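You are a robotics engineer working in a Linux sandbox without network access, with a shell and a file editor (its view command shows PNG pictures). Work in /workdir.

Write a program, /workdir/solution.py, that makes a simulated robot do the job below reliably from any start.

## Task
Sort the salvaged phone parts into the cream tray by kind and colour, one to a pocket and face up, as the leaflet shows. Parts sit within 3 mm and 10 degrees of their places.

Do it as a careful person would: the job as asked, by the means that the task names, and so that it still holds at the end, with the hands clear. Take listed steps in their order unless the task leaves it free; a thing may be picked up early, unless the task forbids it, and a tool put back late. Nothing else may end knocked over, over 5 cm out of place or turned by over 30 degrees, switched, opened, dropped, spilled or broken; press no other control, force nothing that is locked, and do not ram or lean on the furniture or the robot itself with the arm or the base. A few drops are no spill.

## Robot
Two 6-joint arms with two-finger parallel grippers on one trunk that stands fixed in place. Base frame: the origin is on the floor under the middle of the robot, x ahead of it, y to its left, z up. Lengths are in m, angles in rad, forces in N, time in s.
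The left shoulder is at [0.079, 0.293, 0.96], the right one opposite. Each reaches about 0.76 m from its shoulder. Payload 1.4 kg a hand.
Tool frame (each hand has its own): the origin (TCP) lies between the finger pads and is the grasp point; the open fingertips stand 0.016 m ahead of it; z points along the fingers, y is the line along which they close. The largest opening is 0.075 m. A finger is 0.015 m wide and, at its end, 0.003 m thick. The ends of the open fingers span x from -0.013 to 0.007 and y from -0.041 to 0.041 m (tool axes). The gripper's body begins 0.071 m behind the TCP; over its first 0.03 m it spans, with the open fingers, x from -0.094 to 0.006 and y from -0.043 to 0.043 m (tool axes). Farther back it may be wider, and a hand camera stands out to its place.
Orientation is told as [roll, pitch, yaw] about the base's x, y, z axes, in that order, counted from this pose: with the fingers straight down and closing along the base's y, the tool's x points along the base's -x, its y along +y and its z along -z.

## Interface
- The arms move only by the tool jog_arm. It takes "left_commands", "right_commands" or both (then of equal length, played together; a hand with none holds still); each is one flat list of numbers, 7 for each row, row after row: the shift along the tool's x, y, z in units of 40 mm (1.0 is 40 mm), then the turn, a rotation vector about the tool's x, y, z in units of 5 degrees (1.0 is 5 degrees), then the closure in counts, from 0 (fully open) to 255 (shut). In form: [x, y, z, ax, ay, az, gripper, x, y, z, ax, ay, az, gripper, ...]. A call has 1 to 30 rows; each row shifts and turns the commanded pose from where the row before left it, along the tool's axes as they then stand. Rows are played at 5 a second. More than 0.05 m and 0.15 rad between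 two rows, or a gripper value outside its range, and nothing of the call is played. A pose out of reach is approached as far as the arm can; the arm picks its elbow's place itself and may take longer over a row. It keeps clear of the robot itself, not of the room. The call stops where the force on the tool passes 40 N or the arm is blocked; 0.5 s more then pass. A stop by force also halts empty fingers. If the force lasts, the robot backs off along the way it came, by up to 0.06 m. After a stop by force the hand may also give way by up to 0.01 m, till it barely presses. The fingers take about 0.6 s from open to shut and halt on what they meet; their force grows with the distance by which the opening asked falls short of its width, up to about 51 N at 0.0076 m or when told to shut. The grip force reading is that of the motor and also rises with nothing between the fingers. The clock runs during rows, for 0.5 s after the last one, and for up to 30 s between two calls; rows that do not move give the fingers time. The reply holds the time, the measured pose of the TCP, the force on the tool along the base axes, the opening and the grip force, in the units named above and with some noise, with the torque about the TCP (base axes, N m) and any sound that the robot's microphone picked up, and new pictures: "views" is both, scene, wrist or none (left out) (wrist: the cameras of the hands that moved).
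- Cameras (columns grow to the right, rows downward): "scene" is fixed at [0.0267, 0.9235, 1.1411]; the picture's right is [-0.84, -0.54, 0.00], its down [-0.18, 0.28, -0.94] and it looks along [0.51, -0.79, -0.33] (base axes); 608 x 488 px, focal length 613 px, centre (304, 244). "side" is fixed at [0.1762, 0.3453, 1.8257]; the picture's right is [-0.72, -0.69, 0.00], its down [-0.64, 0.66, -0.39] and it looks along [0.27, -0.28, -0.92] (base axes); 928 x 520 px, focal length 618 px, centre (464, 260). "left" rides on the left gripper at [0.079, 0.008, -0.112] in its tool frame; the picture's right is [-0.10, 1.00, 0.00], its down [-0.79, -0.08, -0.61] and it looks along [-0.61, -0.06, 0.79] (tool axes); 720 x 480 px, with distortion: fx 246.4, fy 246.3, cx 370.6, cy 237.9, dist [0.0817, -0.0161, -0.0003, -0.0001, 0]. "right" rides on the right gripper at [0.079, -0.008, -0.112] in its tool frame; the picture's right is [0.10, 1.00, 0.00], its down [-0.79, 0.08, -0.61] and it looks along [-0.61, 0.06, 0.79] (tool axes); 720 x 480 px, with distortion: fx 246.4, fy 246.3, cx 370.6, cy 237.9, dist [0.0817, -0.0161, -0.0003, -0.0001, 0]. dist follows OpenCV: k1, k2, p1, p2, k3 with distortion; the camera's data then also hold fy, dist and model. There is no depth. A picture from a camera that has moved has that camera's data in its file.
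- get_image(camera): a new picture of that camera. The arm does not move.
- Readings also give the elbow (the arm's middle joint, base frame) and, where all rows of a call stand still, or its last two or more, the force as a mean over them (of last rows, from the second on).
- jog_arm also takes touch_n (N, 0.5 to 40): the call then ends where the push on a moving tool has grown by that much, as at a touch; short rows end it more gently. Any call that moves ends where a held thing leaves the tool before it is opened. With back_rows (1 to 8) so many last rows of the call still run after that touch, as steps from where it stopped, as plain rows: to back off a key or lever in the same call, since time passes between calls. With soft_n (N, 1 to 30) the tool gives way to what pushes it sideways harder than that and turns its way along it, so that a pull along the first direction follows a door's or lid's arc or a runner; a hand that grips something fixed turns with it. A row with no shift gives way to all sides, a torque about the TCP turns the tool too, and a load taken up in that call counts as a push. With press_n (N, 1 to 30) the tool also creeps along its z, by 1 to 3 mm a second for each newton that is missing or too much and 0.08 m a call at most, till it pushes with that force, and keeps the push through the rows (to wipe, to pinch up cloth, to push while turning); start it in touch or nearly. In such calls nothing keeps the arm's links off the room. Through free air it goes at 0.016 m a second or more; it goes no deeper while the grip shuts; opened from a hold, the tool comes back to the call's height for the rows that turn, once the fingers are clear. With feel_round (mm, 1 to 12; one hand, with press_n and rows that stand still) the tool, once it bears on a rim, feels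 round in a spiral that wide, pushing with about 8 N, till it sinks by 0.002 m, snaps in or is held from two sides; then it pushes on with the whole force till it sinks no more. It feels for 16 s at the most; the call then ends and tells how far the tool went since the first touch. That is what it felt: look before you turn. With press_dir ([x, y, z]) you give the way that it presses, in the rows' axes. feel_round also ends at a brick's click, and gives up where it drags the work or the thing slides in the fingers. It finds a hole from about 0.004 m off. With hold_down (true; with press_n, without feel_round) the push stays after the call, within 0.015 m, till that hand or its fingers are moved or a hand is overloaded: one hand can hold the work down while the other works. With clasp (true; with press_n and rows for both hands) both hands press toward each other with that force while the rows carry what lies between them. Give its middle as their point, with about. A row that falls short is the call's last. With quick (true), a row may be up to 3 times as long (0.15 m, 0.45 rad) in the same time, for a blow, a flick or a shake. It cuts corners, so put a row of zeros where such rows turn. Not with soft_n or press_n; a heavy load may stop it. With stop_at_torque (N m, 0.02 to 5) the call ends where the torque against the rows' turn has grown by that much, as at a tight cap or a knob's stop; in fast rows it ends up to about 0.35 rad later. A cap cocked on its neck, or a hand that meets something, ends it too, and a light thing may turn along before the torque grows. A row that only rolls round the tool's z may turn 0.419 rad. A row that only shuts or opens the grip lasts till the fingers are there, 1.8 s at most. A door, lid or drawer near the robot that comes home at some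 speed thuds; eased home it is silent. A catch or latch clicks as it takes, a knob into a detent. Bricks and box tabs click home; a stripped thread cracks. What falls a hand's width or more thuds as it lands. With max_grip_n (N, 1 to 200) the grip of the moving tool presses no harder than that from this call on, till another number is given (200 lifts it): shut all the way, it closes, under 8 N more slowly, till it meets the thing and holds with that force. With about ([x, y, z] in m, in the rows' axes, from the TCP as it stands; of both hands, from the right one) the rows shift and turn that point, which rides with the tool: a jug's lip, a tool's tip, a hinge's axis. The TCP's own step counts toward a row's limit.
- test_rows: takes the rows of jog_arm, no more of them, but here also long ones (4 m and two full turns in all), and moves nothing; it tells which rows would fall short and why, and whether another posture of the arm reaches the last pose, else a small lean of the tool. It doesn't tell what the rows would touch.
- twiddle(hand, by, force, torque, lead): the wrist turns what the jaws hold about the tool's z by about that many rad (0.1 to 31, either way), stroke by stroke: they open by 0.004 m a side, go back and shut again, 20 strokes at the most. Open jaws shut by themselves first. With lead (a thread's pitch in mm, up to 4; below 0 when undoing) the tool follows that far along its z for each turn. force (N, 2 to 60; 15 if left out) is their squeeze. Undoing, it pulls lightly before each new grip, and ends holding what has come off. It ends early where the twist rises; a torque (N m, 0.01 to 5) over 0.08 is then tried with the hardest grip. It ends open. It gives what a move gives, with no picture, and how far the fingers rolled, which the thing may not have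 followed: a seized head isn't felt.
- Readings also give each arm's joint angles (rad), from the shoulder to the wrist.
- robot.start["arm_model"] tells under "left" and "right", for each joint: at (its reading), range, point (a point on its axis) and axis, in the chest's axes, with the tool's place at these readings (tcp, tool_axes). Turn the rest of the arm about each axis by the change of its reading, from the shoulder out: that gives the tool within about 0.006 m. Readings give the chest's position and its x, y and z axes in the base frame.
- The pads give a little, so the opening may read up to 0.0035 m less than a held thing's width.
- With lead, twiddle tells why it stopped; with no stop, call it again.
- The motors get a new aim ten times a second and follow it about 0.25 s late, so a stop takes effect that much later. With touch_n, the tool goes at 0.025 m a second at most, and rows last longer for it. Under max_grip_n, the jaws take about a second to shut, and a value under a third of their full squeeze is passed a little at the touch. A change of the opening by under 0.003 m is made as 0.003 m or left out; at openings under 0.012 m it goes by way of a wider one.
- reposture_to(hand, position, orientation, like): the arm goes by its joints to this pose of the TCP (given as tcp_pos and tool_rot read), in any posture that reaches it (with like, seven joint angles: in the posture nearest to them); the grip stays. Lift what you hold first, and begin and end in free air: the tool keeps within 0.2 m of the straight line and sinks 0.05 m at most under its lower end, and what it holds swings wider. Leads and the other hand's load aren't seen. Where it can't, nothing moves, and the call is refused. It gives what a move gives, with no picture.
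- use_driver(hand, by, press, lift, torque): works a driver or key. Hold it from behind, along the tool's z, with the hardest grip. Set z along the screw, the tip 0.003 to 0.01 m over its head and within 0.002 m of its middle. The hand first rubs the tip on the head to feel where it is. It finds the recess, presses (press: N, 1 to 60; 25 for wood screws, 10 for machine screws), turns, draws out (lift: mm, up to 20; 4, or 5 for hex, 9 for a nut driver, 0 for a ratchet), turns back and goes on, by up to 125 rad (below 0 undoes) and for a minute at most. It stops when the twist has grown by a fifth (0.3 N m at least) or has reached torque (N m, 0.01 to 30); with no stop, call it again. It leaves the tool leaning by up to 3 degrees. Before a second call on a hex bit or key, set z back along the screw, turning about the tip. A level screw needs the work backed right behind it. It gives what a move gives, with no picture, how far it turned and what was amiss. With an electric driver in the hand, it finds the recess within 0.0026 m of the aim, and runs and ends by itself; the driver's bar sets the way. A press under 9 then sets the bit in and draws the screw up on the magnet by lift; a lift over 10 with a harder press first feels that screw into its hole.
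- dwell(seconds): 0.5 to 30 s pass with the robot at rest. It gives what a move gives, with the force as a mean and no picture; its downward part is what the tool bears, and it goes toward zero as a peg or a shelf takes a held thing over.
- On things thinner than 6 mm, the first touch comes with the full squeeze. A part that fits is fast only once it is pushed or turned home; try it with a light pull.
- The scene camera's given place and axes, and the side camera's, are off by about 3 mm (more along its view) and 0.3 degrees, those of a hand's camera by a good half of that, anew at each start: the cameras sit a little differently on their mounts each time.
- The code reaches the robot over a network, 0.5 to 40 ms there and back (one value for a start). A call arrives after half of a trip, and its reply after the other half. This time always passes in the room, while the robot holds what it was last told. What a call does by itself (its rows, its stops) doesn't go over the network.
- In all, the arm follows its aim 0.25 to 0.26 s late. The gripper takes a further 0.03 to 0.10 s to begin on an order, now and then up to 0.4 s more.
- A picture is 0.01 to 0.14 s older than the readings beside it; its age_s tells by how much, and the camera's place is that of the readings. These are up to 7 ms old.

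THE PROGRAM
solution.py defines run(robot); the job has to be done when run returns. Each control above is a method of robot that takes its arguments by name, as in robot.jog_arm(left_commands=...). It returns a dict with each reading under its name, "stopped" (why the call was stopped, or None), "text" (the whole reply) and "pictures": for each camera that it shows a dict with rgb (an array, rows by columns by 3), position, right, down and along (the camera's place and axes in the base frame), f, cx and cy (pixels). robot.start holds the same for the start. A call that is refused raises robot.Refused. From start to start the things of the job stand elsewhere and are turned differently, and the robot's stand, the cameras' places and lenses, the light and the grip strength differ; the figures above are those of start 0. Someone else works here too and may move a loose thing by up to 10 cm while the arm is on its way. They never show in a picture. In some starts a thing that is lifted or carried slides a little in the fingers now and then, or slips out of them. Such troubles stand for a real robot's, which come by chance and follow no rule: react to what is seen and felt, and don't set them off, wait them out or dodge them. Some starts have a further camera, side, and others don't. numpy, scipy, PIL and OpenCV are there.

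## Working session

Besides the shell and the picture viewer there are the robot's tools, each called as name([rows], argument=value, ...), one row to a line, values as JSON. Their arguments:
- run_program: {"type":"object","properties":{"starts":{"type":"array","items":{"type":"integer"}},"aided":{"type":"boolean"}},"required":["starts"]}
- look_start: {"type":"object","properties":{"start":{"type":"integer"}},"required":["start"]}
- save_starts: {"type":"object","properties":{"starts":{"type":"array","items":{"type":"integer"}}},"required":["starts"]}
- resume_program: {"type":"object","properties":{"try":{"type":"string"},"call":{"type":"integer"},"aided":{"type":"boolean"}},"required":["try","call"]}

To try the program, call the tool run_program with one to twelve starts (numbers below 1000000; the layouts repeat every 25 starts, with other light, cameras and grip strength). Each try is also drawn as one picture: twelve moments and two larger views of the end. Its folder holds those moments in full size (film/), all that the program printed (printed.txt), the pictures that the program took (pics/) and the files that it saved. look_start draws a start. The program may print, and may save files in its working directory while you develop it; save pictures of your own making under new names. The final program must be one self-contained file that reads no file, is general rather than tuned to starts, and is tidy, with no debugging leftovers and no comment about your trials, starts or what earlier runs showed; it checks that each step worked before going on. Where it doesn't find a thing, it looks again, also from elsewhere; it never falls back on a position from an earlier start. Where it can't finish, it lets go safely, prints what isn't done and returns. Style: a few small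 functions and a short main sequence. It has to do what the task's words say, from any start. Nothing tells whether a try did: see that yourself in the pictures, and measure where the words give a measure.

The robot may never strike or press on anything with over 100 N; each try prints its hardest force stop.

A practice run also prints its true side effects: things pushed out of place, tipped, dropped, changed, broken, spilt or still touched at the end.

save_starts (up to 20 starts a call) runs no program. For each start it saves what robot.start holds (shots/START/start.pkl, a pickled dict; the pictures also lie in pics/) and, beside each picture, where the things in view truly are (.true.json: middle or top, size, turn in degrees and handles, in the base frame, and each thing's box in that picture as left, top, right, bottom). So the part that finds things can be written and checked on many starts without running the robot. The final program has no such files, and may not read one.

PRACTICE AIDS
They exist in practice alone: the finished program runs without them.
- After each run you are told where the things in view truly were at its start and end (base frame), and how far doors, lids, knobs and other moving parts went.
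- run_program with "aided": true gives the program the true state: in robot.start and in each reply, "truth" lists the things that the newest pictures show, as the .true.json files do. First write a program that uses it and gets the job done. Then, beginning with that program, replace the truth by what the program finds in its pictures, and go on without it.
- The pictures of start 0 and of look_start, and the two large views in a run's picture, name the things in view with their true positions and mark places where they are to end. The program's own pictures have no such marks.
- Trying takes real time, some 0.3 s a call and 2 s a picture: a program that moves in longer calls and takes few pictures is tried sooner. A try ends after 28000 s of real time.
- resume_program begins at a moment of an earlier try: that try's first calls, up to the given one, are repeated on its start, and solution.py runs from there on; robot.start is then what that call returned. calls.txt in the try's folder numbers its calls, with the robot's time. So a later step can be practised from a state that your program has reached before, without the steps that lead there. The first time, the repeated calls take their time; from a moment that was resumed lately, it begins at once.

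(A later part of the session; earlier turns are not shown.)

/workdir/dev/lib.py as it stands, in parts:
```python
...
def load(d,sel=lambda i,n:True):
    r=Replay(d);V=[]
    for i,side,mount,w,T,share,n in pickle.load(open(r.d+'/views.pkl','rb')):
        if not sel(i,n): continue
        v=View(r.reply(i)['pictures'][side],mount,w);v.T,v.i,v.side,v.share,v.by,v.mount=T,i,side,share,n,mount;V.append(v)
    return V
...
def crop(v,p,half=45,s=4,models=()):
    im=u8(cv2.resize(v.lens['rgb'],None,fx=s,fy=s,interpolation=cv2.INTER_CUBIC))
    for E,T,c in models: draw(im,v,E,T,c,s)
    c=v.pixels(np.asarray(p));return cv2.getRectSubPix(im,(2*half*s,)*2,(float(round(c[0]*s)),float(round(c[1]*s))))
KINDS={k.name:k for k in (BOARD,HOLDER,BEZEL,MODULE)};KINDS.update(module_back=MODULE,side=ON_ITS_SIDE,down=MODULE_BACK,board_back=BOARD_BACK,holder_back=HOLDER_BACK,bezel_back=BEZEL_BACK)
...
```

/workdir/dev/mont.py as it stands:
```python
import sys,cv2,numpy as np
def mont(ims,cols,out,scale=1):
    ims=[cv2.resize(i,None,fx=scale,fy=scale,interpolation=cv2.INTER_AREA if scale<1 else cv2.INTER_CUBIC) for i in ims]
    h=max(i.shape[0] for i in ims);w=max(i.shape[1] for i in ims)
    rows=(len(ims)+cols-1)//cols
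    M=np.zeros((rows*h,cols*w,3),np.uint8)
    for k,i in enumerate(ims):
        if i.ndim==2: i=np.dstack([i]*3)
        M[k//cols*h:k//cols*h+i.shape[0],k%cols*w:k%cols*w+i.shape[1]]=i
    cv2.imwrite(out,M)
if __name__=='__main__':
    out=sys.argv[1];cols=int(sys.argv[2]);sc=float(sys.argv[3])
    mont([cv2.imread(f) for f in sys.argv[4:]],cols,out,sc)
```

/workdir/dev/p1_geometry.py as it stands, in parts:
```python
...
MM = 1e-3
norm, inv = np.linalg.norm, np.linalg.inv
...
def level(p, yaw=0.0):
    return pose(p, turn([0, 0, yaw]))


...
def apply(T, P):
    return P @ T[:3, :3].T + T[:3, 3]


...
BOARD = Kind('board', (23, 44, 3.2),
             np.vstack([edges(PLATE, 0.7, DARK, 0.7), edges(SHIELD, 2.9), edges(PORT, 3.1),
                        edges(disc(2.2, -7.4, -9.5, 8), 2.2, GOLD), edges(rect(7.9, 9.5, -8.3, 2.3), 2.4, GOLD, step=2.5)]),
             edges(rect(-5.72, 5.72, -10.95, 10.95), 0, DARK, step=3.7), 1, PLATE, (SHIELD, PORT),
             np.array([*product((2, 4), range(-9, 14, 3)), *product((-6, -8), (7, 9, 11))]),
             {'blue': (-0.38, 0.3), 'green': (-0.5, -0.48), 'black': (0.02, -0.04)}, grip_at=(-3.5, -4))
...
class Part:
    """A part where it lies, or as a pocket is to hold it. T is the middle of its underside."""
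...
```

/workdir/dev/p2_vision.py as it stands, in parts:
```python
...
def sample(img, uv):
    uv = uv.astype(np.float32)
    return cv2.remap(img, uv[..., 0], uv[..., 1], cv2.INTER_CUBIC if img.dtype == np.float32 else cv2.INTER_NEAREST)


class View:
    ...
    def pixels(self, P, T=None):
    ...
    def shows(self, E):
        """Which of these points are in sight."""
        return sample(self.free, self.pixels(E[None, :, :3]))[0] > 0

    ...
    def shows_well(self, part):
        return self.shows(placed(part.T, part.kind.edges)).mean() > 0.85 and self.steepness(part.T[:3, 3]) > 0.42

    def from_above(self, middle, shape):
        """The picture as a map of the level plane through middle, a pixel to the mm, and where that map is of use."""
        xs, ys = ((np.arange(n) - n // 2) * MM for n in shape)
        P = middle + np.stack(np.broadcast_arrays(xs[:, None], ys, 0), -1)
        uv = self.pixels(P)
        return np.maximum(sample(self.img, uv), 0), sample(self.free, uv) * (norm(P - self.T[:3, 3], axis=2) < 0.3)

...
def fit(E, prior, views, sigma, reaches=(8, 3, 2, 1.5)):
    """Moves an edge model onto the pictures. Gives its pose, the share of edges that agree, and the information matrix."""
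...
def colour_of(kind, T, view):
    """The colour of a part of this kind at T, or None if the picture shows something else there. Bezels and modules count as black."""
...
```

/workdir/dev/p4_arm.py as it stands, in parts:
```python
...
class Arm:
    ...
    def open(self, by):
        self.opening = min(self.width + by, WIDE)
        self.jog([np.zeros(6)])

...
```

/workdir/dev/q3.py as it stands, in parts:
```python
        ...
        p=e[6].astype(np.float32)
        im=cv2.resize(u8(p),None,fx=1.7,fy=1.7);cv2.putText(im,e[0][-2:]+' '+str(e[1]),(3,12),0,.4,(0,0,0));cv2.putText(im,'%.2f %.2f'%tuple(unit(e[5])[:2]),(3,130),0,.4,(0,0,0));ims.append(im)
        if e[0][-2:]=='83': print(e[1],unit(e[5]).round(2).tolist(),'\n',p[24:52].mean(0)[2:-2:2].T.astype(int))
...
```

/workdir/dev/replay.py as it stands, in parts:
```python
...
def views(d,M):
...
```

```bash
cd /workdir/dev; sed 's/  */ /g; s/\[ /[/g' ../runs/035_start98/notes.txt | awk '$1<=420' | grep -v "settle True\|obs \|in hand\|RELEASE" | awk '$1<60 || $1>150' | cut -c1-135 | head -130
```

```text
3 SURVEY left
25 mats {'left': array([0.6, 308.4, 94.5])}
25 seen module [-200. 203.7 -6.9 0.2 7.7 974.4] 0.94
25 seen bezel [-53.7 256.8 2.8 18.5 1.9 319.6] 0.81
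25 seen blue board [72. 269.5 3.5 6.7 -7.6 201.4] 0.77
25 seen yellow holder [-122.3 343.1 3.5 -3.5 -5.1 -266.8] 0.72
25 seen blue board [-64. 348.7 3.2 1.1 -4.5 -12.1] 0.69
25 seen module [148.1 300.1 -3.7 -6.9 -10.1 1372.7] 0.54
25 seen green board [122.7 366.1 3.2 13.7 -9.2 -2851.9] 0.49
25 seen black board [277.4 59.5 7.9 560.6 -47.6 2697.7] 0.48
25 seen green board [59.2 360.7 3.1 5.4 -5.1 -2858.1] 0.47
25 seen purple holder [130.2 273.7 3. -6. -8.3 2975.1] 0.41
25 seen black board [287.5 76.7 6. 106.8 386.6 -144.8] 0.36
25 seen black board [311.7 162.6 -7. 4.3 -2.2 -1713.5] 0.16
25 seen green board [81.5 3.3 1.2 -85.5 171.6 -61. ] 0.15
29 SURVEY right
51 mats {'left': array([0.6, 308.4, 94.5]), 'right': array([31.6, -352.9, -167.7])}
51 seen bezel [-77.9 -286.8 2.8 2.8 4.4 1080.7] 0.89
51 seen bezel [-22.2 -296.6 2.9 6.6 3.8 1169. ] 0.84
51 seen red holder [102.4 -316.5 2.4 -3.4 -25.5 2994.1] 0.81
51 seen bezel [-98.5 -376.6 2.5 24.2 -28.1 1608.5] 0.8
51 seen module [183.4 -358.9 -4.1 2.1 -1.9 -20.4] 0.72
51 seen yellow holder [22.9 -399. 2.9 0.3 2. 2916.3] 0.72
51 seen red holder [38.8 -307.2 3.1 -36.2 -1. -208.1] 0.64
51 seen blue board [148.4 -419. 2. -12.1 -2.6 -472.1] 0.25
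51 seen purple holder [167.2 -328.2 2.3 -45.5 19.6 -387.1] 0.46
51 seen blue board [84.1 -408.3 2.7 5.3 10.2 2762.2] 0.25
51 seen black board [39.2 -97.8 3.3 2.9 11.8 -28.9] 0.18
51 seen green board [81.5 3.3 1.2 -85.5 171.6 -61. ] 0.15
51 PLAN blue board [72. 269.5 3.5 6.7 -7.6 201.4] 0.77 ('left', 16, 0, 0) to [86.9 100.3 0. ] s 4.8
54 locate board blue share 0.86 moved [-0.9 0.7 -0.2 -0.5] z 3.3 tilt 0.4 | loc None view 53
56 locate board None share 0.82 moved [-0.5 -0. -0.1 -8.3] z 2.9 tilt 0.2 | loc None view 55
59 shut 43.2 tip [65.2 269. 1.9]
151 locate board None share 0.72 moved [1.2 0.9 0.8 21.5] z -6.2 tilt 1.4 | loc 0.77 [0.7 0. 0. ] view 150
151 LIES green board [1.2 0.7 0.8 -4.5 23.3 5.1] False
151 PLAN green board [-153.8 -9.3 -6.2 4.9 23.9 790.5] 0.57 ('left', 0, 0, 0) to [47.8 0. 0. ] s 0.7
154 locate board green share 0.77 moved [-0.5 -0.4 -0.5 2.7] z -6.7 tilt 0.2 | loc 0.93 [-0.2 0.2 -1.1] view 153
156 locate board green share 0.78 moved [0.1 -0.1 0.2 -0.3] z -6.8 tilt 0.4 | loc 0.92 [0.4 0.3 -0.3] view 155
160 shut 43.3 tip [-162.4 -19.2 -7.2]
175 locate board green share 0.77 moved [-0. 0.1 0.3 -1.4] z 0.3 tilt 0.3 | loc 0.8 [0.5 0.5 -1.3] view 174
175 LIES green board [0.8 -0.3 0.3 -4.9 -2.9 -2.8] seated
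175 PLAN black board [277.4 59.5 7.9 560.6 -47.6 2697.7] 0.48 None to False s 0.1
175 FAILED no grip reaches it
175 EXAMINE [277.4 59.5 7.9]
179 SURVEY left
202 mats {'left': array([0.8, 308.3, 93.2]), 'right': array([31.6, -352.9, -167.7])}
202 seen module [-200. 203.8 -6.8 5.1 9. 975.1] 0.94
202 seen bezel [-53.8 256.8 3. -1.9 4.5 339.9] 0.83
202 seen yellow holder [-123.2 343.6 3.5 1.7 -5.9 -274.5] 0.67
202 seen purple holder [128.7 275.9 2.4 -1.7 -33.9 2990.2] 0.47
202 seen module [147.3 299.8 -3.9 3.6 -4.3 -227.8] 0.4
202 seen black board [3.3 468. -6.9 -6.3 -3.1 3132. ] 0.17
202 seen black board [-73.3 468.8 -7. 2.1 0.9 3129.5] 0.17
203 SURVEY right
225 mats {'left': array([0.8, 308.3, 93.2]), 'right': array([32. , -353.9, -170.5])}
225 seen bezel [-77.9 -287. 2.8 0.4 7.2 1077.9] 0.83
225 seen bezel [-22. -296.8 2.7 9.9 4.4 1169.7] 0.82
225 seen bezel [-98.5 -376.9 2.8 -10. 3.9 35.5] 0.82
225 seen red holder [105.2 -319.1 3.2 -10.9 -7.9 2978.9] 0.7
225 seen purple holder [167.6 -329.8 2.6 -17. -1.7 -368.7] 0.69
225 seen red holder [38.7 -307.2 3.2 -4.5 -5.4 -222.9] 0.68
225 seen yellow holder [23.4 -399.2 3. 1.3 17.9 2916.4] 0.63
225 seen module [185. -359.8 -3.9 -1.5 -5.8 -14.8] 0.52
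225 seen blue board [83.8 -408.8 2.8 10.3 3.1 2760.9] 0.25
225 seen black board [40. -112.2 3. -10.2 -3.8 -20.4] 0.16
225 seen black board [-2.2 -44.6 7.2 -15.5 10.2 -1569.5] 0.15
225 EXAMINE [-3.8 57.8 8.7]
232 EXAMINE [40. -112.2 3. ]
240 EXAMINE [-78.8 59. 5.3]
248 EXAMINE [-2.2 -44.6 7.2]
256 PLAN black board [86.8 100.7 0.1 5.3 -3.2 18.5] 0.51 ('left', 22, 0, 0) to [86.9 -100.3 0. ] s 9.6
260 locate board None share 0.78 moved [-0.1 -0. 0.1 -0.5] z 0.3 tilt 0.3 | loc 0.8 [0.1 -0.2 1.3] view 259
262 locate board None share 0.72 moved [-0.1 0. 0. -3.3] z 0.3 tilt 0.2 | loc 0.76 [0.8 -0.2 2.3] view 261
267 shut 1.0 tip [85.1 100.2 4.4]
267 FAILED the fingers missed it
268 shut 1.0 tip [85.1 100.2 4.3]
269 EXAMINE [85.1 100.2 0. ]
276 there blue board [87. 100.6 0. 4.3 -3.8 14.2] 0.67 True
276 there blue board [47.9 100.5 0.1 1.6 -0.4 14.8] 0.65 True
276 SURVEY left
298 mats {'left': array([-0.2, 309. , 90.7]), 'right': array([32. , -353.9, -170.5])}
298 seen bezel [-53.6 256.8 2.7 23.6 6.7 335.1] 0.88
298 seen yellow holder [-123.6 343.9 3.6 -7.5 -1.8 -268.6] 0.73
298 seen module [-199.9 203.8 -6.7 14.4 -0.4 975.6] 0.68
298 seen module [147.2 300.5 -3.8 9.8 -7.4 -189.5] 0.54
298 seen purple holder [128.3 274.1 2.9 -7.5 -11.1 2982.7] 0.47
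298 seen black board [360.2 189.6 -7.1 -32.7 40.1 -1845. ] 0.18
298 seen black board [352.8 164.4 -7.1 -1.3 -4.2 1137.2] 0.18
299 SURVEY right
321 mats {'left': array([-0.2, 309. , 90.7]), 'right': array([31.3, -353.6, -168.6])}
321 seen bezel [-78. -287. 3.1 0.8 0.1 1082.1] 0.91
321 seen bezel [-98.7 -377. 3. 29.5 -0.7 34.7] 0.84
321 seen bezel [-22.5 -297.1 2.9 12.8 -4.6 1169.3] 0.78
321 seen yellow holder [21.1 -401.3 2.4 3.4 29.3 2912.6] 0.74
321 seen red holder [38.6 -307.7 2.8 -0.3 -1.5 -207.1] 0.67
321 seen red holder [104.8 -320. 2.7 -1.8 -19.3 2996.2] 0.66
321 seen module [183.6 -360.2 -4. -0.9 0.1 1516.5] 0.65
321 seen purple holder [164.5 -332.6 1.7 -54.4 19.6 -381.3] 0.46
321 seen blue board [83.3 -411.2 2.4 13.4 10.5 2766.6] 0.25
321 seen blue board [146.1 -422.8 2.6 -9.5 3.2 -461. ] 0.25
321 EXAMINE [360.2 189.6 -7.1]
322 PLAN module [147.2 300.5 -3.8 9.8 -7.4 -189.5] 0.54 ('left', 22, 1, 3) to [-155. 165. 0.] s 2.0
325 locate module None share 0.7 moved [1.3 0.2 -0.1 43.8] z -3.9 tilt 0.4 | loc None view 324
327 locate module None share 0.68 moved [-0.3 -0.7 0.2 -66. ] z -3.8 tilt 0.5 | loc None view 326
330 shut 13.4 tip [147.2 298.3 -1.4]
341 locate module black share 0.63 moved [-0. 0.7 -0. 40. ] z -7.0 tilt 0.3 | loc 0.79 [0.1 -1.6 0. ] view 340
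341 LIES module [-2.1 0.4 -0. 7.4 -2.8 -3099.4] False
341 EXAMINE [147.2 300.5 -3.8]
348 there purple holder [128.8 274.7 2.8 -12.2 15.7 2960.3] 0.53 False
348 PLAN module [183.6 -360.2 -4. -0.9 0.1 1516.5] 0.65 ('right', 27, 3, 1) to [-155. -255. 0.] s 3.9
351 locate module black share 0.7 moved [-1.2 -0. 0. -2. ] z -4.0 tilt 0.3 | loc None view 350
353 locate module black share 0.71 moved [-1.4 0.6 -0.1 25.6] z -4.1 tilt 0.1 | loc None view 352
357 shut 13.2 tip [178.4 -360.1 -2.4]
367 locate module black share 0.53 moved [-0.7 2.3 0.3 -24.3] z -6.7 tilt 0.4 | loc 0.94 [-0.2 -0.5 0.1] view 366
367 LIES module [-1.6 3.3 0.3 -1.6 -12.1 3120.7] False
367 EXAMINE [183.6 -360.2 -4. ]
374 there red holder [104.8 -320. 2.7 -1.8 -19.3 2996.2] 0.66 False
374 there purple holder [166.9 -330.4 0.9 -49.3 3.7 -375. ] 0.64 False
374 SURVEY right
396 mats {'left': array([-0.2, 309. , 90.7]), 'right': array([31.6, -354. , -172.7])}
396 seen bezel [-78. -287.2 2.8 6.5 4.2 1084.7] 0.9
396 seen module [-156.8 -250.9 -6.8 -1. 5.3 -7.6] 0.85
396 seen bezel [-22.2 -297. 2.9 5.5 1.4 1172.1] 0.83
396 seen red holder [104.7 -319.6 3.1 -4.7 -8. 2987.3] 0.82
396 seen bezel [-98.7 -377. 2.8 26.6 1.8 30.8] 0.82
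396 seen yellow holder [23. -400.2 3.2 -1.8 -10.9 2923.1] 0.74
396 seen red holder [38.2 -307.3 3.3 -2.2 -1.4 -207.9] 0.67
396 seen blue board [146.9 -422. 2.1 -21.3 -0.1 -476.7] 0.25
396 seen purple holder [165.9 -329.3 1.8 13. 8.8 -359.6] 0.46
396 seen blue board [83.4 -410.5 2.8 5.8 5.9 2769.7] 0.25
```

```bash
cd /workdir/dev; cat > q28.py <<'E'
from lib import *
V=load('035_start98',lambda i,n:i<52 or 200<i<260);ims=[]
def hues(kind,T,v):
    s=np.log(np.maximum(sample(v.img,v.pixels(apply(T,np.c_[kind.spots,[kind.face]*len(kind.spots)]*MM))[None])[0],0)+12);return np.median(s[:,::2]-s[:,1:2],0),np.exp(np.median(s,0))-12
for T,a,b in ((level([.0841,-.4083,.003],2.762),0,52),(level([.1484,-.419,.003],-.472),0,52),(level([.072,.2695,.003],.2),0,52),(level([.0869,.1003,0]),200,260)):
    p=Part(BOARD,'black',T)
    for v in sorted((v for v in V if a<=v.i<b and v.shows_well(p)),key=lambda v:norm(v.T[:3,3]-T[:3,3]))[:3]:
        S=fit(p.edges,T,[v],[.003,.003,.001,.02,.02,.1],(8,5,3,2,1.5))[0]
        h,c=hues(BOARD,S,v);print(v.i,v.side,'%.2f %.2f'%tuple(h),c,colour_of(BOARD,S,v))
        im=crop(v,S[:3,3],48,4);cv2.putText(im,str(v.i),(3,14),0,.5,(255,255,255));ims.append(im)
mont(ims,4,'m1.png')
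for s in ('left','right'):
    v=next(v for v in V if v.side==s and v.i>3 and v.share and v.share>.6);P=np.array([[x,y,0] for x in (-.04,0,.035) for y in (-.04,.02,.06)]);print(s,np.median(sample(v.img,v.pixels(P)[None])[0],0))
E
python q28.py
```

```text
48 right -0.62 0.49 [ 45.9  96.7 163.8] blue
38 right -0.60 0.48 [ 53.8 106.  177.2] blue
46 right -0.36 0.37 [38.4 58.2 89.8] blue
50 right -0.61 0.49 [ 43.   88.9 153.7] blue
48 right -0.50 0.44 [ 42.7  76.3 126.4] blue
38 right -0.54 0.45 [ 54.9 103.4 169.6] blue
12 left -0.19 0.06 [33.5 42.9 46.9] blue
22 left -0.19 0.06 [38.  48.8 51.4] None
6 left -0.19 0.06 [41.4 52.5 55.8] None
259 left -0.18 0.06 [40.7 51.4 55.8] None
255 right -0.02 -0.01 [40.2 41.7 40.7] black
229 left -0.20 0.03 [32.5 43.2 45.3] None
left [138.7 160.9 155.4]
right [191.2 186.2 170.3]
```

View /workdir/dev/m1.png

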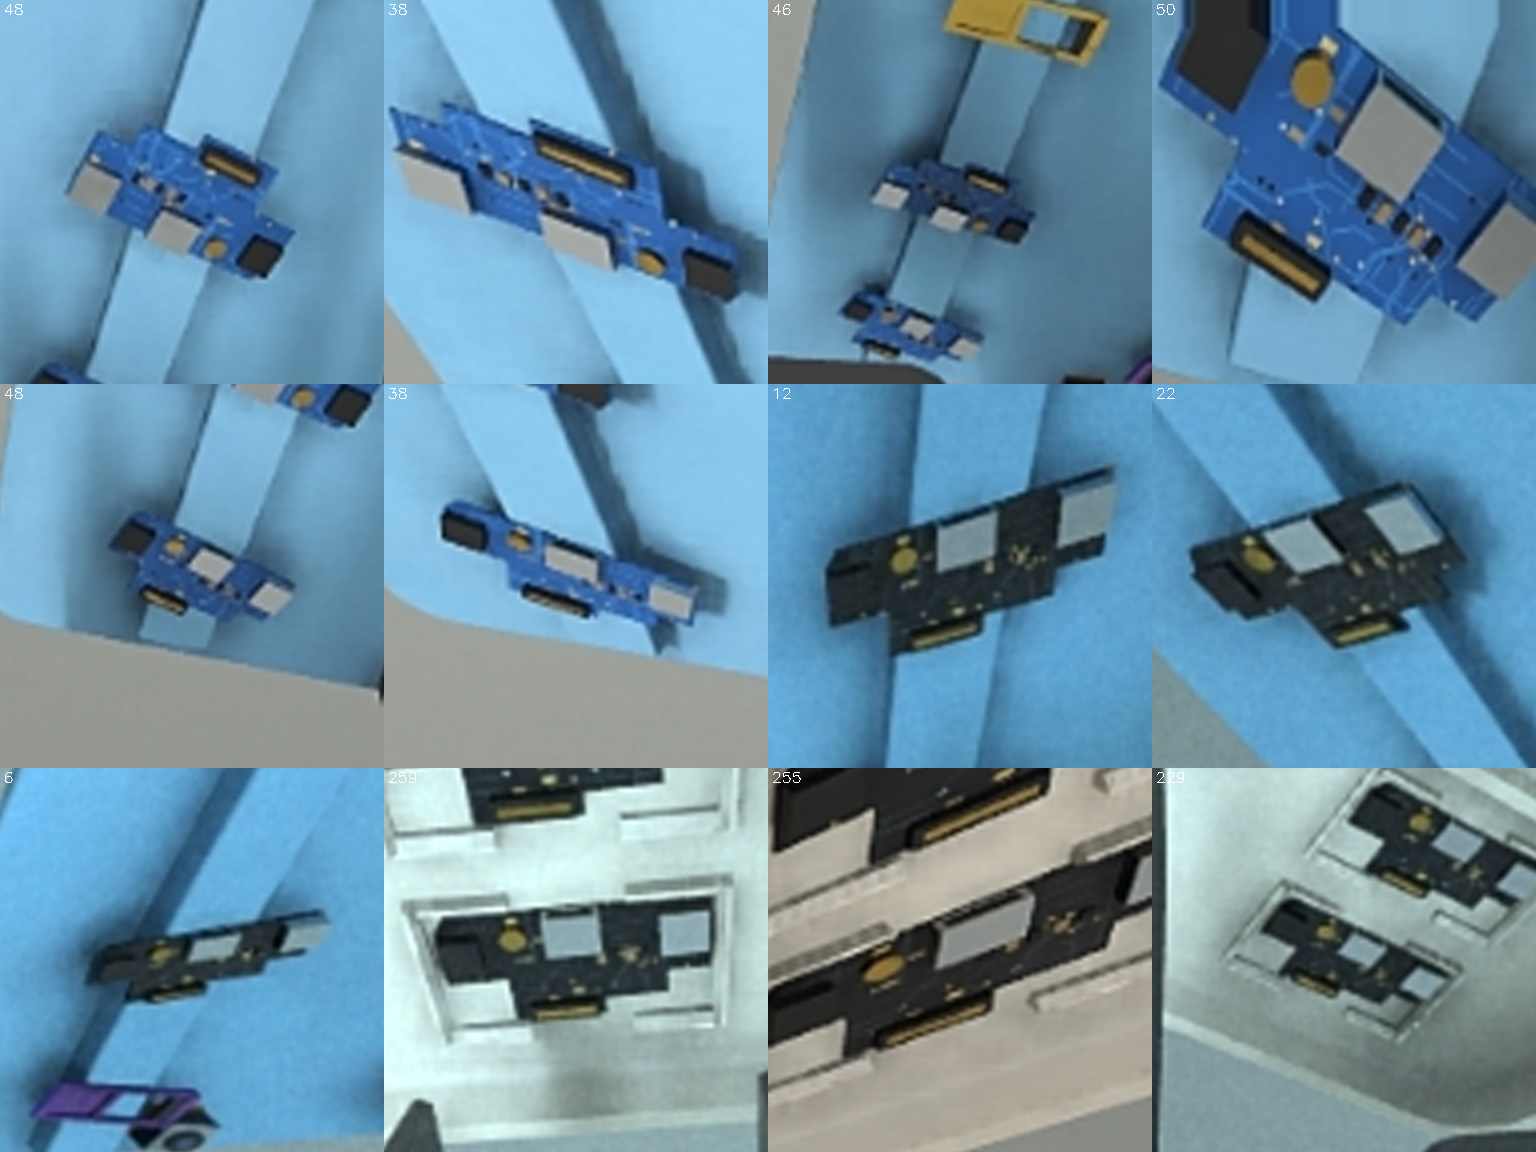

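```bash
cd /workdir/dev; cat > q29.py <<'E'
from lib import *
def hues(kind,T,v):
    s=np.log(np.maximum(sample(v.img,v.pixels(apply(T,np.c_[kind.spots,[kind.face]*len(kind.spots)]*MM))[None])[0],0)+12);return np.median(s[:,::2]-s[:,1:2],0),np.exp(np.median(s,0))-12
rows=[]
for d in sorted(os.listdir('../runs')):
    if d[:3] not in('027','030','031','034','035') or d=='034_start94': continue
    locs,_=pickle.load(open('../runs/'+d+'/locs.pkl','rb'))
    L=[l for l in locs if l[1] in('board','holder') and l[6]>.55 and l[0]<520][::3]
    VV=pickle.load(open('../runs/'+d+'/views.pkl','rb'))
    cal={s:[v[0] for v in VV if v[1]==s and v[6] in ('calibrate','run','_')][:1] for s in('left','right')}
    first={s:next(v[0] for v in VV if v[1]==s and v[5] and v[5]>.5) for s in('left','right')}
    V={v.i:v for v in load(d,lambda i,n:i in first.values() or i in [l[0] for l in L])}
    W={}
    for s in first:
        v=V[first[s]];img,valid=v.from_above(np.zeros(3),(201,321));P=np.array([[x,y,0] for x in np.arange(-.09,.091,.005) for y in np.arange(-.15,.151,.005)]);P=P[v.shows(P)]
        c=sample(v.img,v.pixels(P)[None])[0];W[s]=np.median(c,0);print(d,s,v.i,len(P),W[s],'%.2f %.2f'%tuple(np.log(W[s][::2]/W[s][1])),round((c.max(1)>250).mean(),2))
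    for l in L:
        v=V[l[0]];h,c=hues(KINDS[l[1]],l[5],v);rows.append((d,v.side,l[1],l[2],c,W[v.side]))
pickle.dump(rows,open('/tmp/hues.pkl','wb'))
E
python q29.py
```

```text
027_start50 left 2 2218 [206.6 194.5 174.5] 0.06 -0.11 0.0
027_start50 right 28 2182 [193.1 173.7 154. ] 0.11 -0.12 0.0
027_start54 left 2 2257 [192.3 184.8 168.8] 0.04 -0.09 0.0
027_start54 right 28 2253 [194.4 176.8 154.8] 0.09 -0.13 0.0
027_start64 left 2 2257 [175.1 160.2 143.2] 0.09 -0.11 0.0
027_start64 right 28 2253 [174.1 155.7 135.7] 0.11 -0.14 0.0
027_start68 left 2 2118 [229.3 219.  204.3] 0.05 -0.07 0.01
027_start68 right 28 2198 [190.  178.3 167.3] 0.06 -0.06 0.0
030_start76 left 4 1791 [214.5 190.6 166.1] 0.12 -0.14 0.09
030_start76 right 30 2174 [169.3 152.2 135.3] 0.11 -0.12 0.0
030_start79 left 2 2257 [203.3 191.8 172.7] 0.06 -0.10 0.0
030_start79 right 28 2249 [148.7 140.7 126.6] 0.06 -0.10 0.0
030_start85 left 2 2193 [178.9 171.1 156.9] 0.04 -0.09 0.0
030_start85 right 28 2175 [162.  150.6 133.7] 0.07 -0.12 0.0
030_start89 left 2 2257 [169.8 158.5 136.1] 0.07 -0.15 0.0
030_start89 right 28 2250 [169.6 151.3 128.3] 0.11 -0.17 0.0
030_start95 left 4 1821 [179.2 170.9 155.8] 0.05 -0.09 0.0
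030_start95 right 30 2185 [149.1 138.1 122.6] 0.08 -0.12 0.0
030_start97 left 4 1793 [168.4 166.8 150.8] 0.01 -0.10 0.0
030_start97 right 30 2176 [139.3 130.3 112. ] 0.07 -0.15 0.0
031_start75 left 2 2206 [184.7 171.8 149.3] 0.07 -0.14 0.0
031_start75 right 30 1903 [148.1 155.2 143.6] -0.05 -0.08 0.0
031_start77 left 2 2254 [169.2 161.4 145. ] 0.05 -0.11 0.0
031_start77 right 28 2257 [181.3 162.  141. ] 0.11 -0.14 0.0
031_start78 left 2 2190 [212.9 209.2 189.3] 0.02 -0.10 0.0
031_start78 right 28 2216 [184.5 177.8 159.9] 0.04 -0.11 0.0
031_start80 left 2 2255 [215.6 215.5 205.6] 0.00 -0.05 0.0
031_start80 right 28 2257 [185.  181.8 174.9] 0.02 -0.04 0.0
031_start81 left 2 2040 [215.5 198.8 167.8] 0.08 -0.17 0.01
031_start81 right 28 2130 [157.4 135.4 110.8] 0.15 -0.20 0.0
031_start82 left 2 2257 [196.6 173.2 142.4] 0.13 -0.20 0.0
031_start82 right 28 2257 [155.6 145.3 126.4] 0.07 -0.14 0.0
031_start83 left 2 2254 [152.2 143.8 132.1] 0.06 -0.08 0.0
031_start83 right 28 2257 [148.1 148.8 140.7] -0.00 -0.06 0.0
031_start84 left 2 2255 [206.1 183.1 158.4] 0.12 -0.14 0.0
031_start84 right 28 2257 [165.8 149.3 127.3] 0.10 -0.16 0.0
034_start86 left 4 2140 [186.9 172.8 161.1] 0.08 -0.07 0.0
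034_start86 right 32 2153 [194.2 189.  180.4] 0.03 -0.05 0.0
034_start88 left 2 2156 [157.1 155.4 143.2] 0.01 -0.08 0.0
034_start88 right 28 2178 [162.7 157.9 144.8] 0.03 -0.09 0.0
034_start90 left 6 2149 [214.5 201.9 175.7] 0.06 -0.14 0.03
034_start90 right 32 2257 [174.  164.3 144.8] 0.06 -0.13 0.0
034_start91 left 2 2250 [181.2 181.7 166.6] -0.00 -0.09 0.0
034_start91 right 28 2231 [182.7 169.3 153.2] 0.08 -0.10 0.0
034_start92 left 2 2257 [187.1 177.2 165.6] 0.05 -0.07 0.0
034_start92 right 28 2233 [174.3 165.3 149.2] 0.05 -0.10 0.0
035_start101 left 2 2157 [191.5 184.4 166.2] 0.04 -0.10 0.0
035_start101 right 28 2181 [156.  150.4 132.8] 0.04 -0.12 0.0
035_start87 left 2 2100 [213.7 201.2 183.6] 0.06 -0.09 0.0
035_start87 right 28 2218 [197.6 184.8 165.9] 0.07 -0.11 0.0
035_start91 left 2 2250 [181.2 181.6 166.4] -0.00 -0.09 0.0
035_start91 right 28 2234 [182.5 169.1 152.8] 0.08 -0.10 0.0
035_start93 left 2 2112 [172.9 168.7 156.1] 0.02 -0.08 0.0
035_start93 right 28 2223 [194.7 188.8 173.5] 0.03 -0.08 0.01
035_start94 left 2 2157 [226.6 206.6 178.8] 0.09 -0.14 0.17
035_start94 right 28 2230 [212.5 207.2 184.2] 0.03 -0.12 0.02
035_start96 left 2 2257 [179.6 179.1 164.3] 0.00 -0.09 0.0
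035_start96 right 28 2225 [173.3 166.6 150.6] 0.04 -0.10 0.0
035_start98 left 2 2100 [169.1 194.1 190.7] -0.14 -0.02 0.0
035_start98 right 28 2190 [193.2 187.5 173.5] 0.03 -0.08 0.0
035_start99 left 2 2215 [222.9 206.2 176.3] 0.08 -0.16 0.0
035_start99 right 28 2177 [215.5 197.9 168.3] 0.09 -0.16 0.05
```

```bash
cd /workdir/dev; cat > q30.py <<'E'
import pickle,numpy as np
R=pickle.load(open('/tmp/hues.pkl','rb'));C=np.array([1.06,1,.9])
for k,c in sorted({(r[2],r[3]) for r in R}):
    S=[r for r in R if r[2:4]==(k,c) and not (r[0]=='035_start98' and c=='blue')]
    for name,f in (('raw',lambda r:r[4]),('wb',lambda r:r[4]*C/r[5]*r[5][1])):
        L=np.log(np.array([f(r) for r in S])+12);h=L[:,::2]-L[:,1:2];print(k,c,len(S),name,np.round(np.median(h,0),2),np.round(h.std(0),3),np.round(h.min(0),2),np.round(h.max(0),2))
for r in R:
    if r[0]=='035_start98' and r[3]=='blue': L=np.log(r[4]*C/r[5]*r[5][1]+12);print(r[1],np.round(L[::2]-L[1],2))
E
python q30.py
```

```text
board black 87 raw [ 0.   -0.04] [0.045 0.038] [-0.19 -0.13] [0.08 0.08]
board black 87 wb [ 0.01 -0.04] [0.015 0.016] [-0.03 -0.08] [0.04 0.01]
board blue 117 raw [-0.49  0.42] [0.089 0.047] [-0.63  0.22] [-0.14  0.51]
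board blue 117 wb [-0.5   0.43] [0.086 0.038] [-0.61  0.26] [-0.17  0.49]
board green 125 raw [-0.65 -0.53] [0.197 0.143] [-0.98 -0.67] [-0.15 -0.04]
board green 125 wb [-0.66 -0.54] [0.192 0.138] [-0.83 -0.64] [-0.1  -0.08]
holder purple 64 raw [0.33 0.52] [0.061 0.049] [0.12 0.41] [0.45 0.59]
holder purple 64 wb [0.33 0.52] [0.037 0.03 ] [0.2  0.38] [0.4 0.6]
holder red 95 raw [1.   0.07] [0.079 0.061] [ 0.8  -0.05] [1.2  0.21]
holder red 95 wb [0.99 0.08] [0.068 0.047] [ 0.81 -0.  ] [1.17 0.17]
holder yellow 83 raw [ 0.19 -0.63] [0.041 0.061] [ 0.07 -0.77] [ 0.26 -0.47]
holder yellow 83 wb [ 0.19 -0.64] [0.022 0.052] [ 0.14 -0.77] [ 0.24 -0.5 ]
left [-0.06 -0.02]
left [-0.05  0.02]
```

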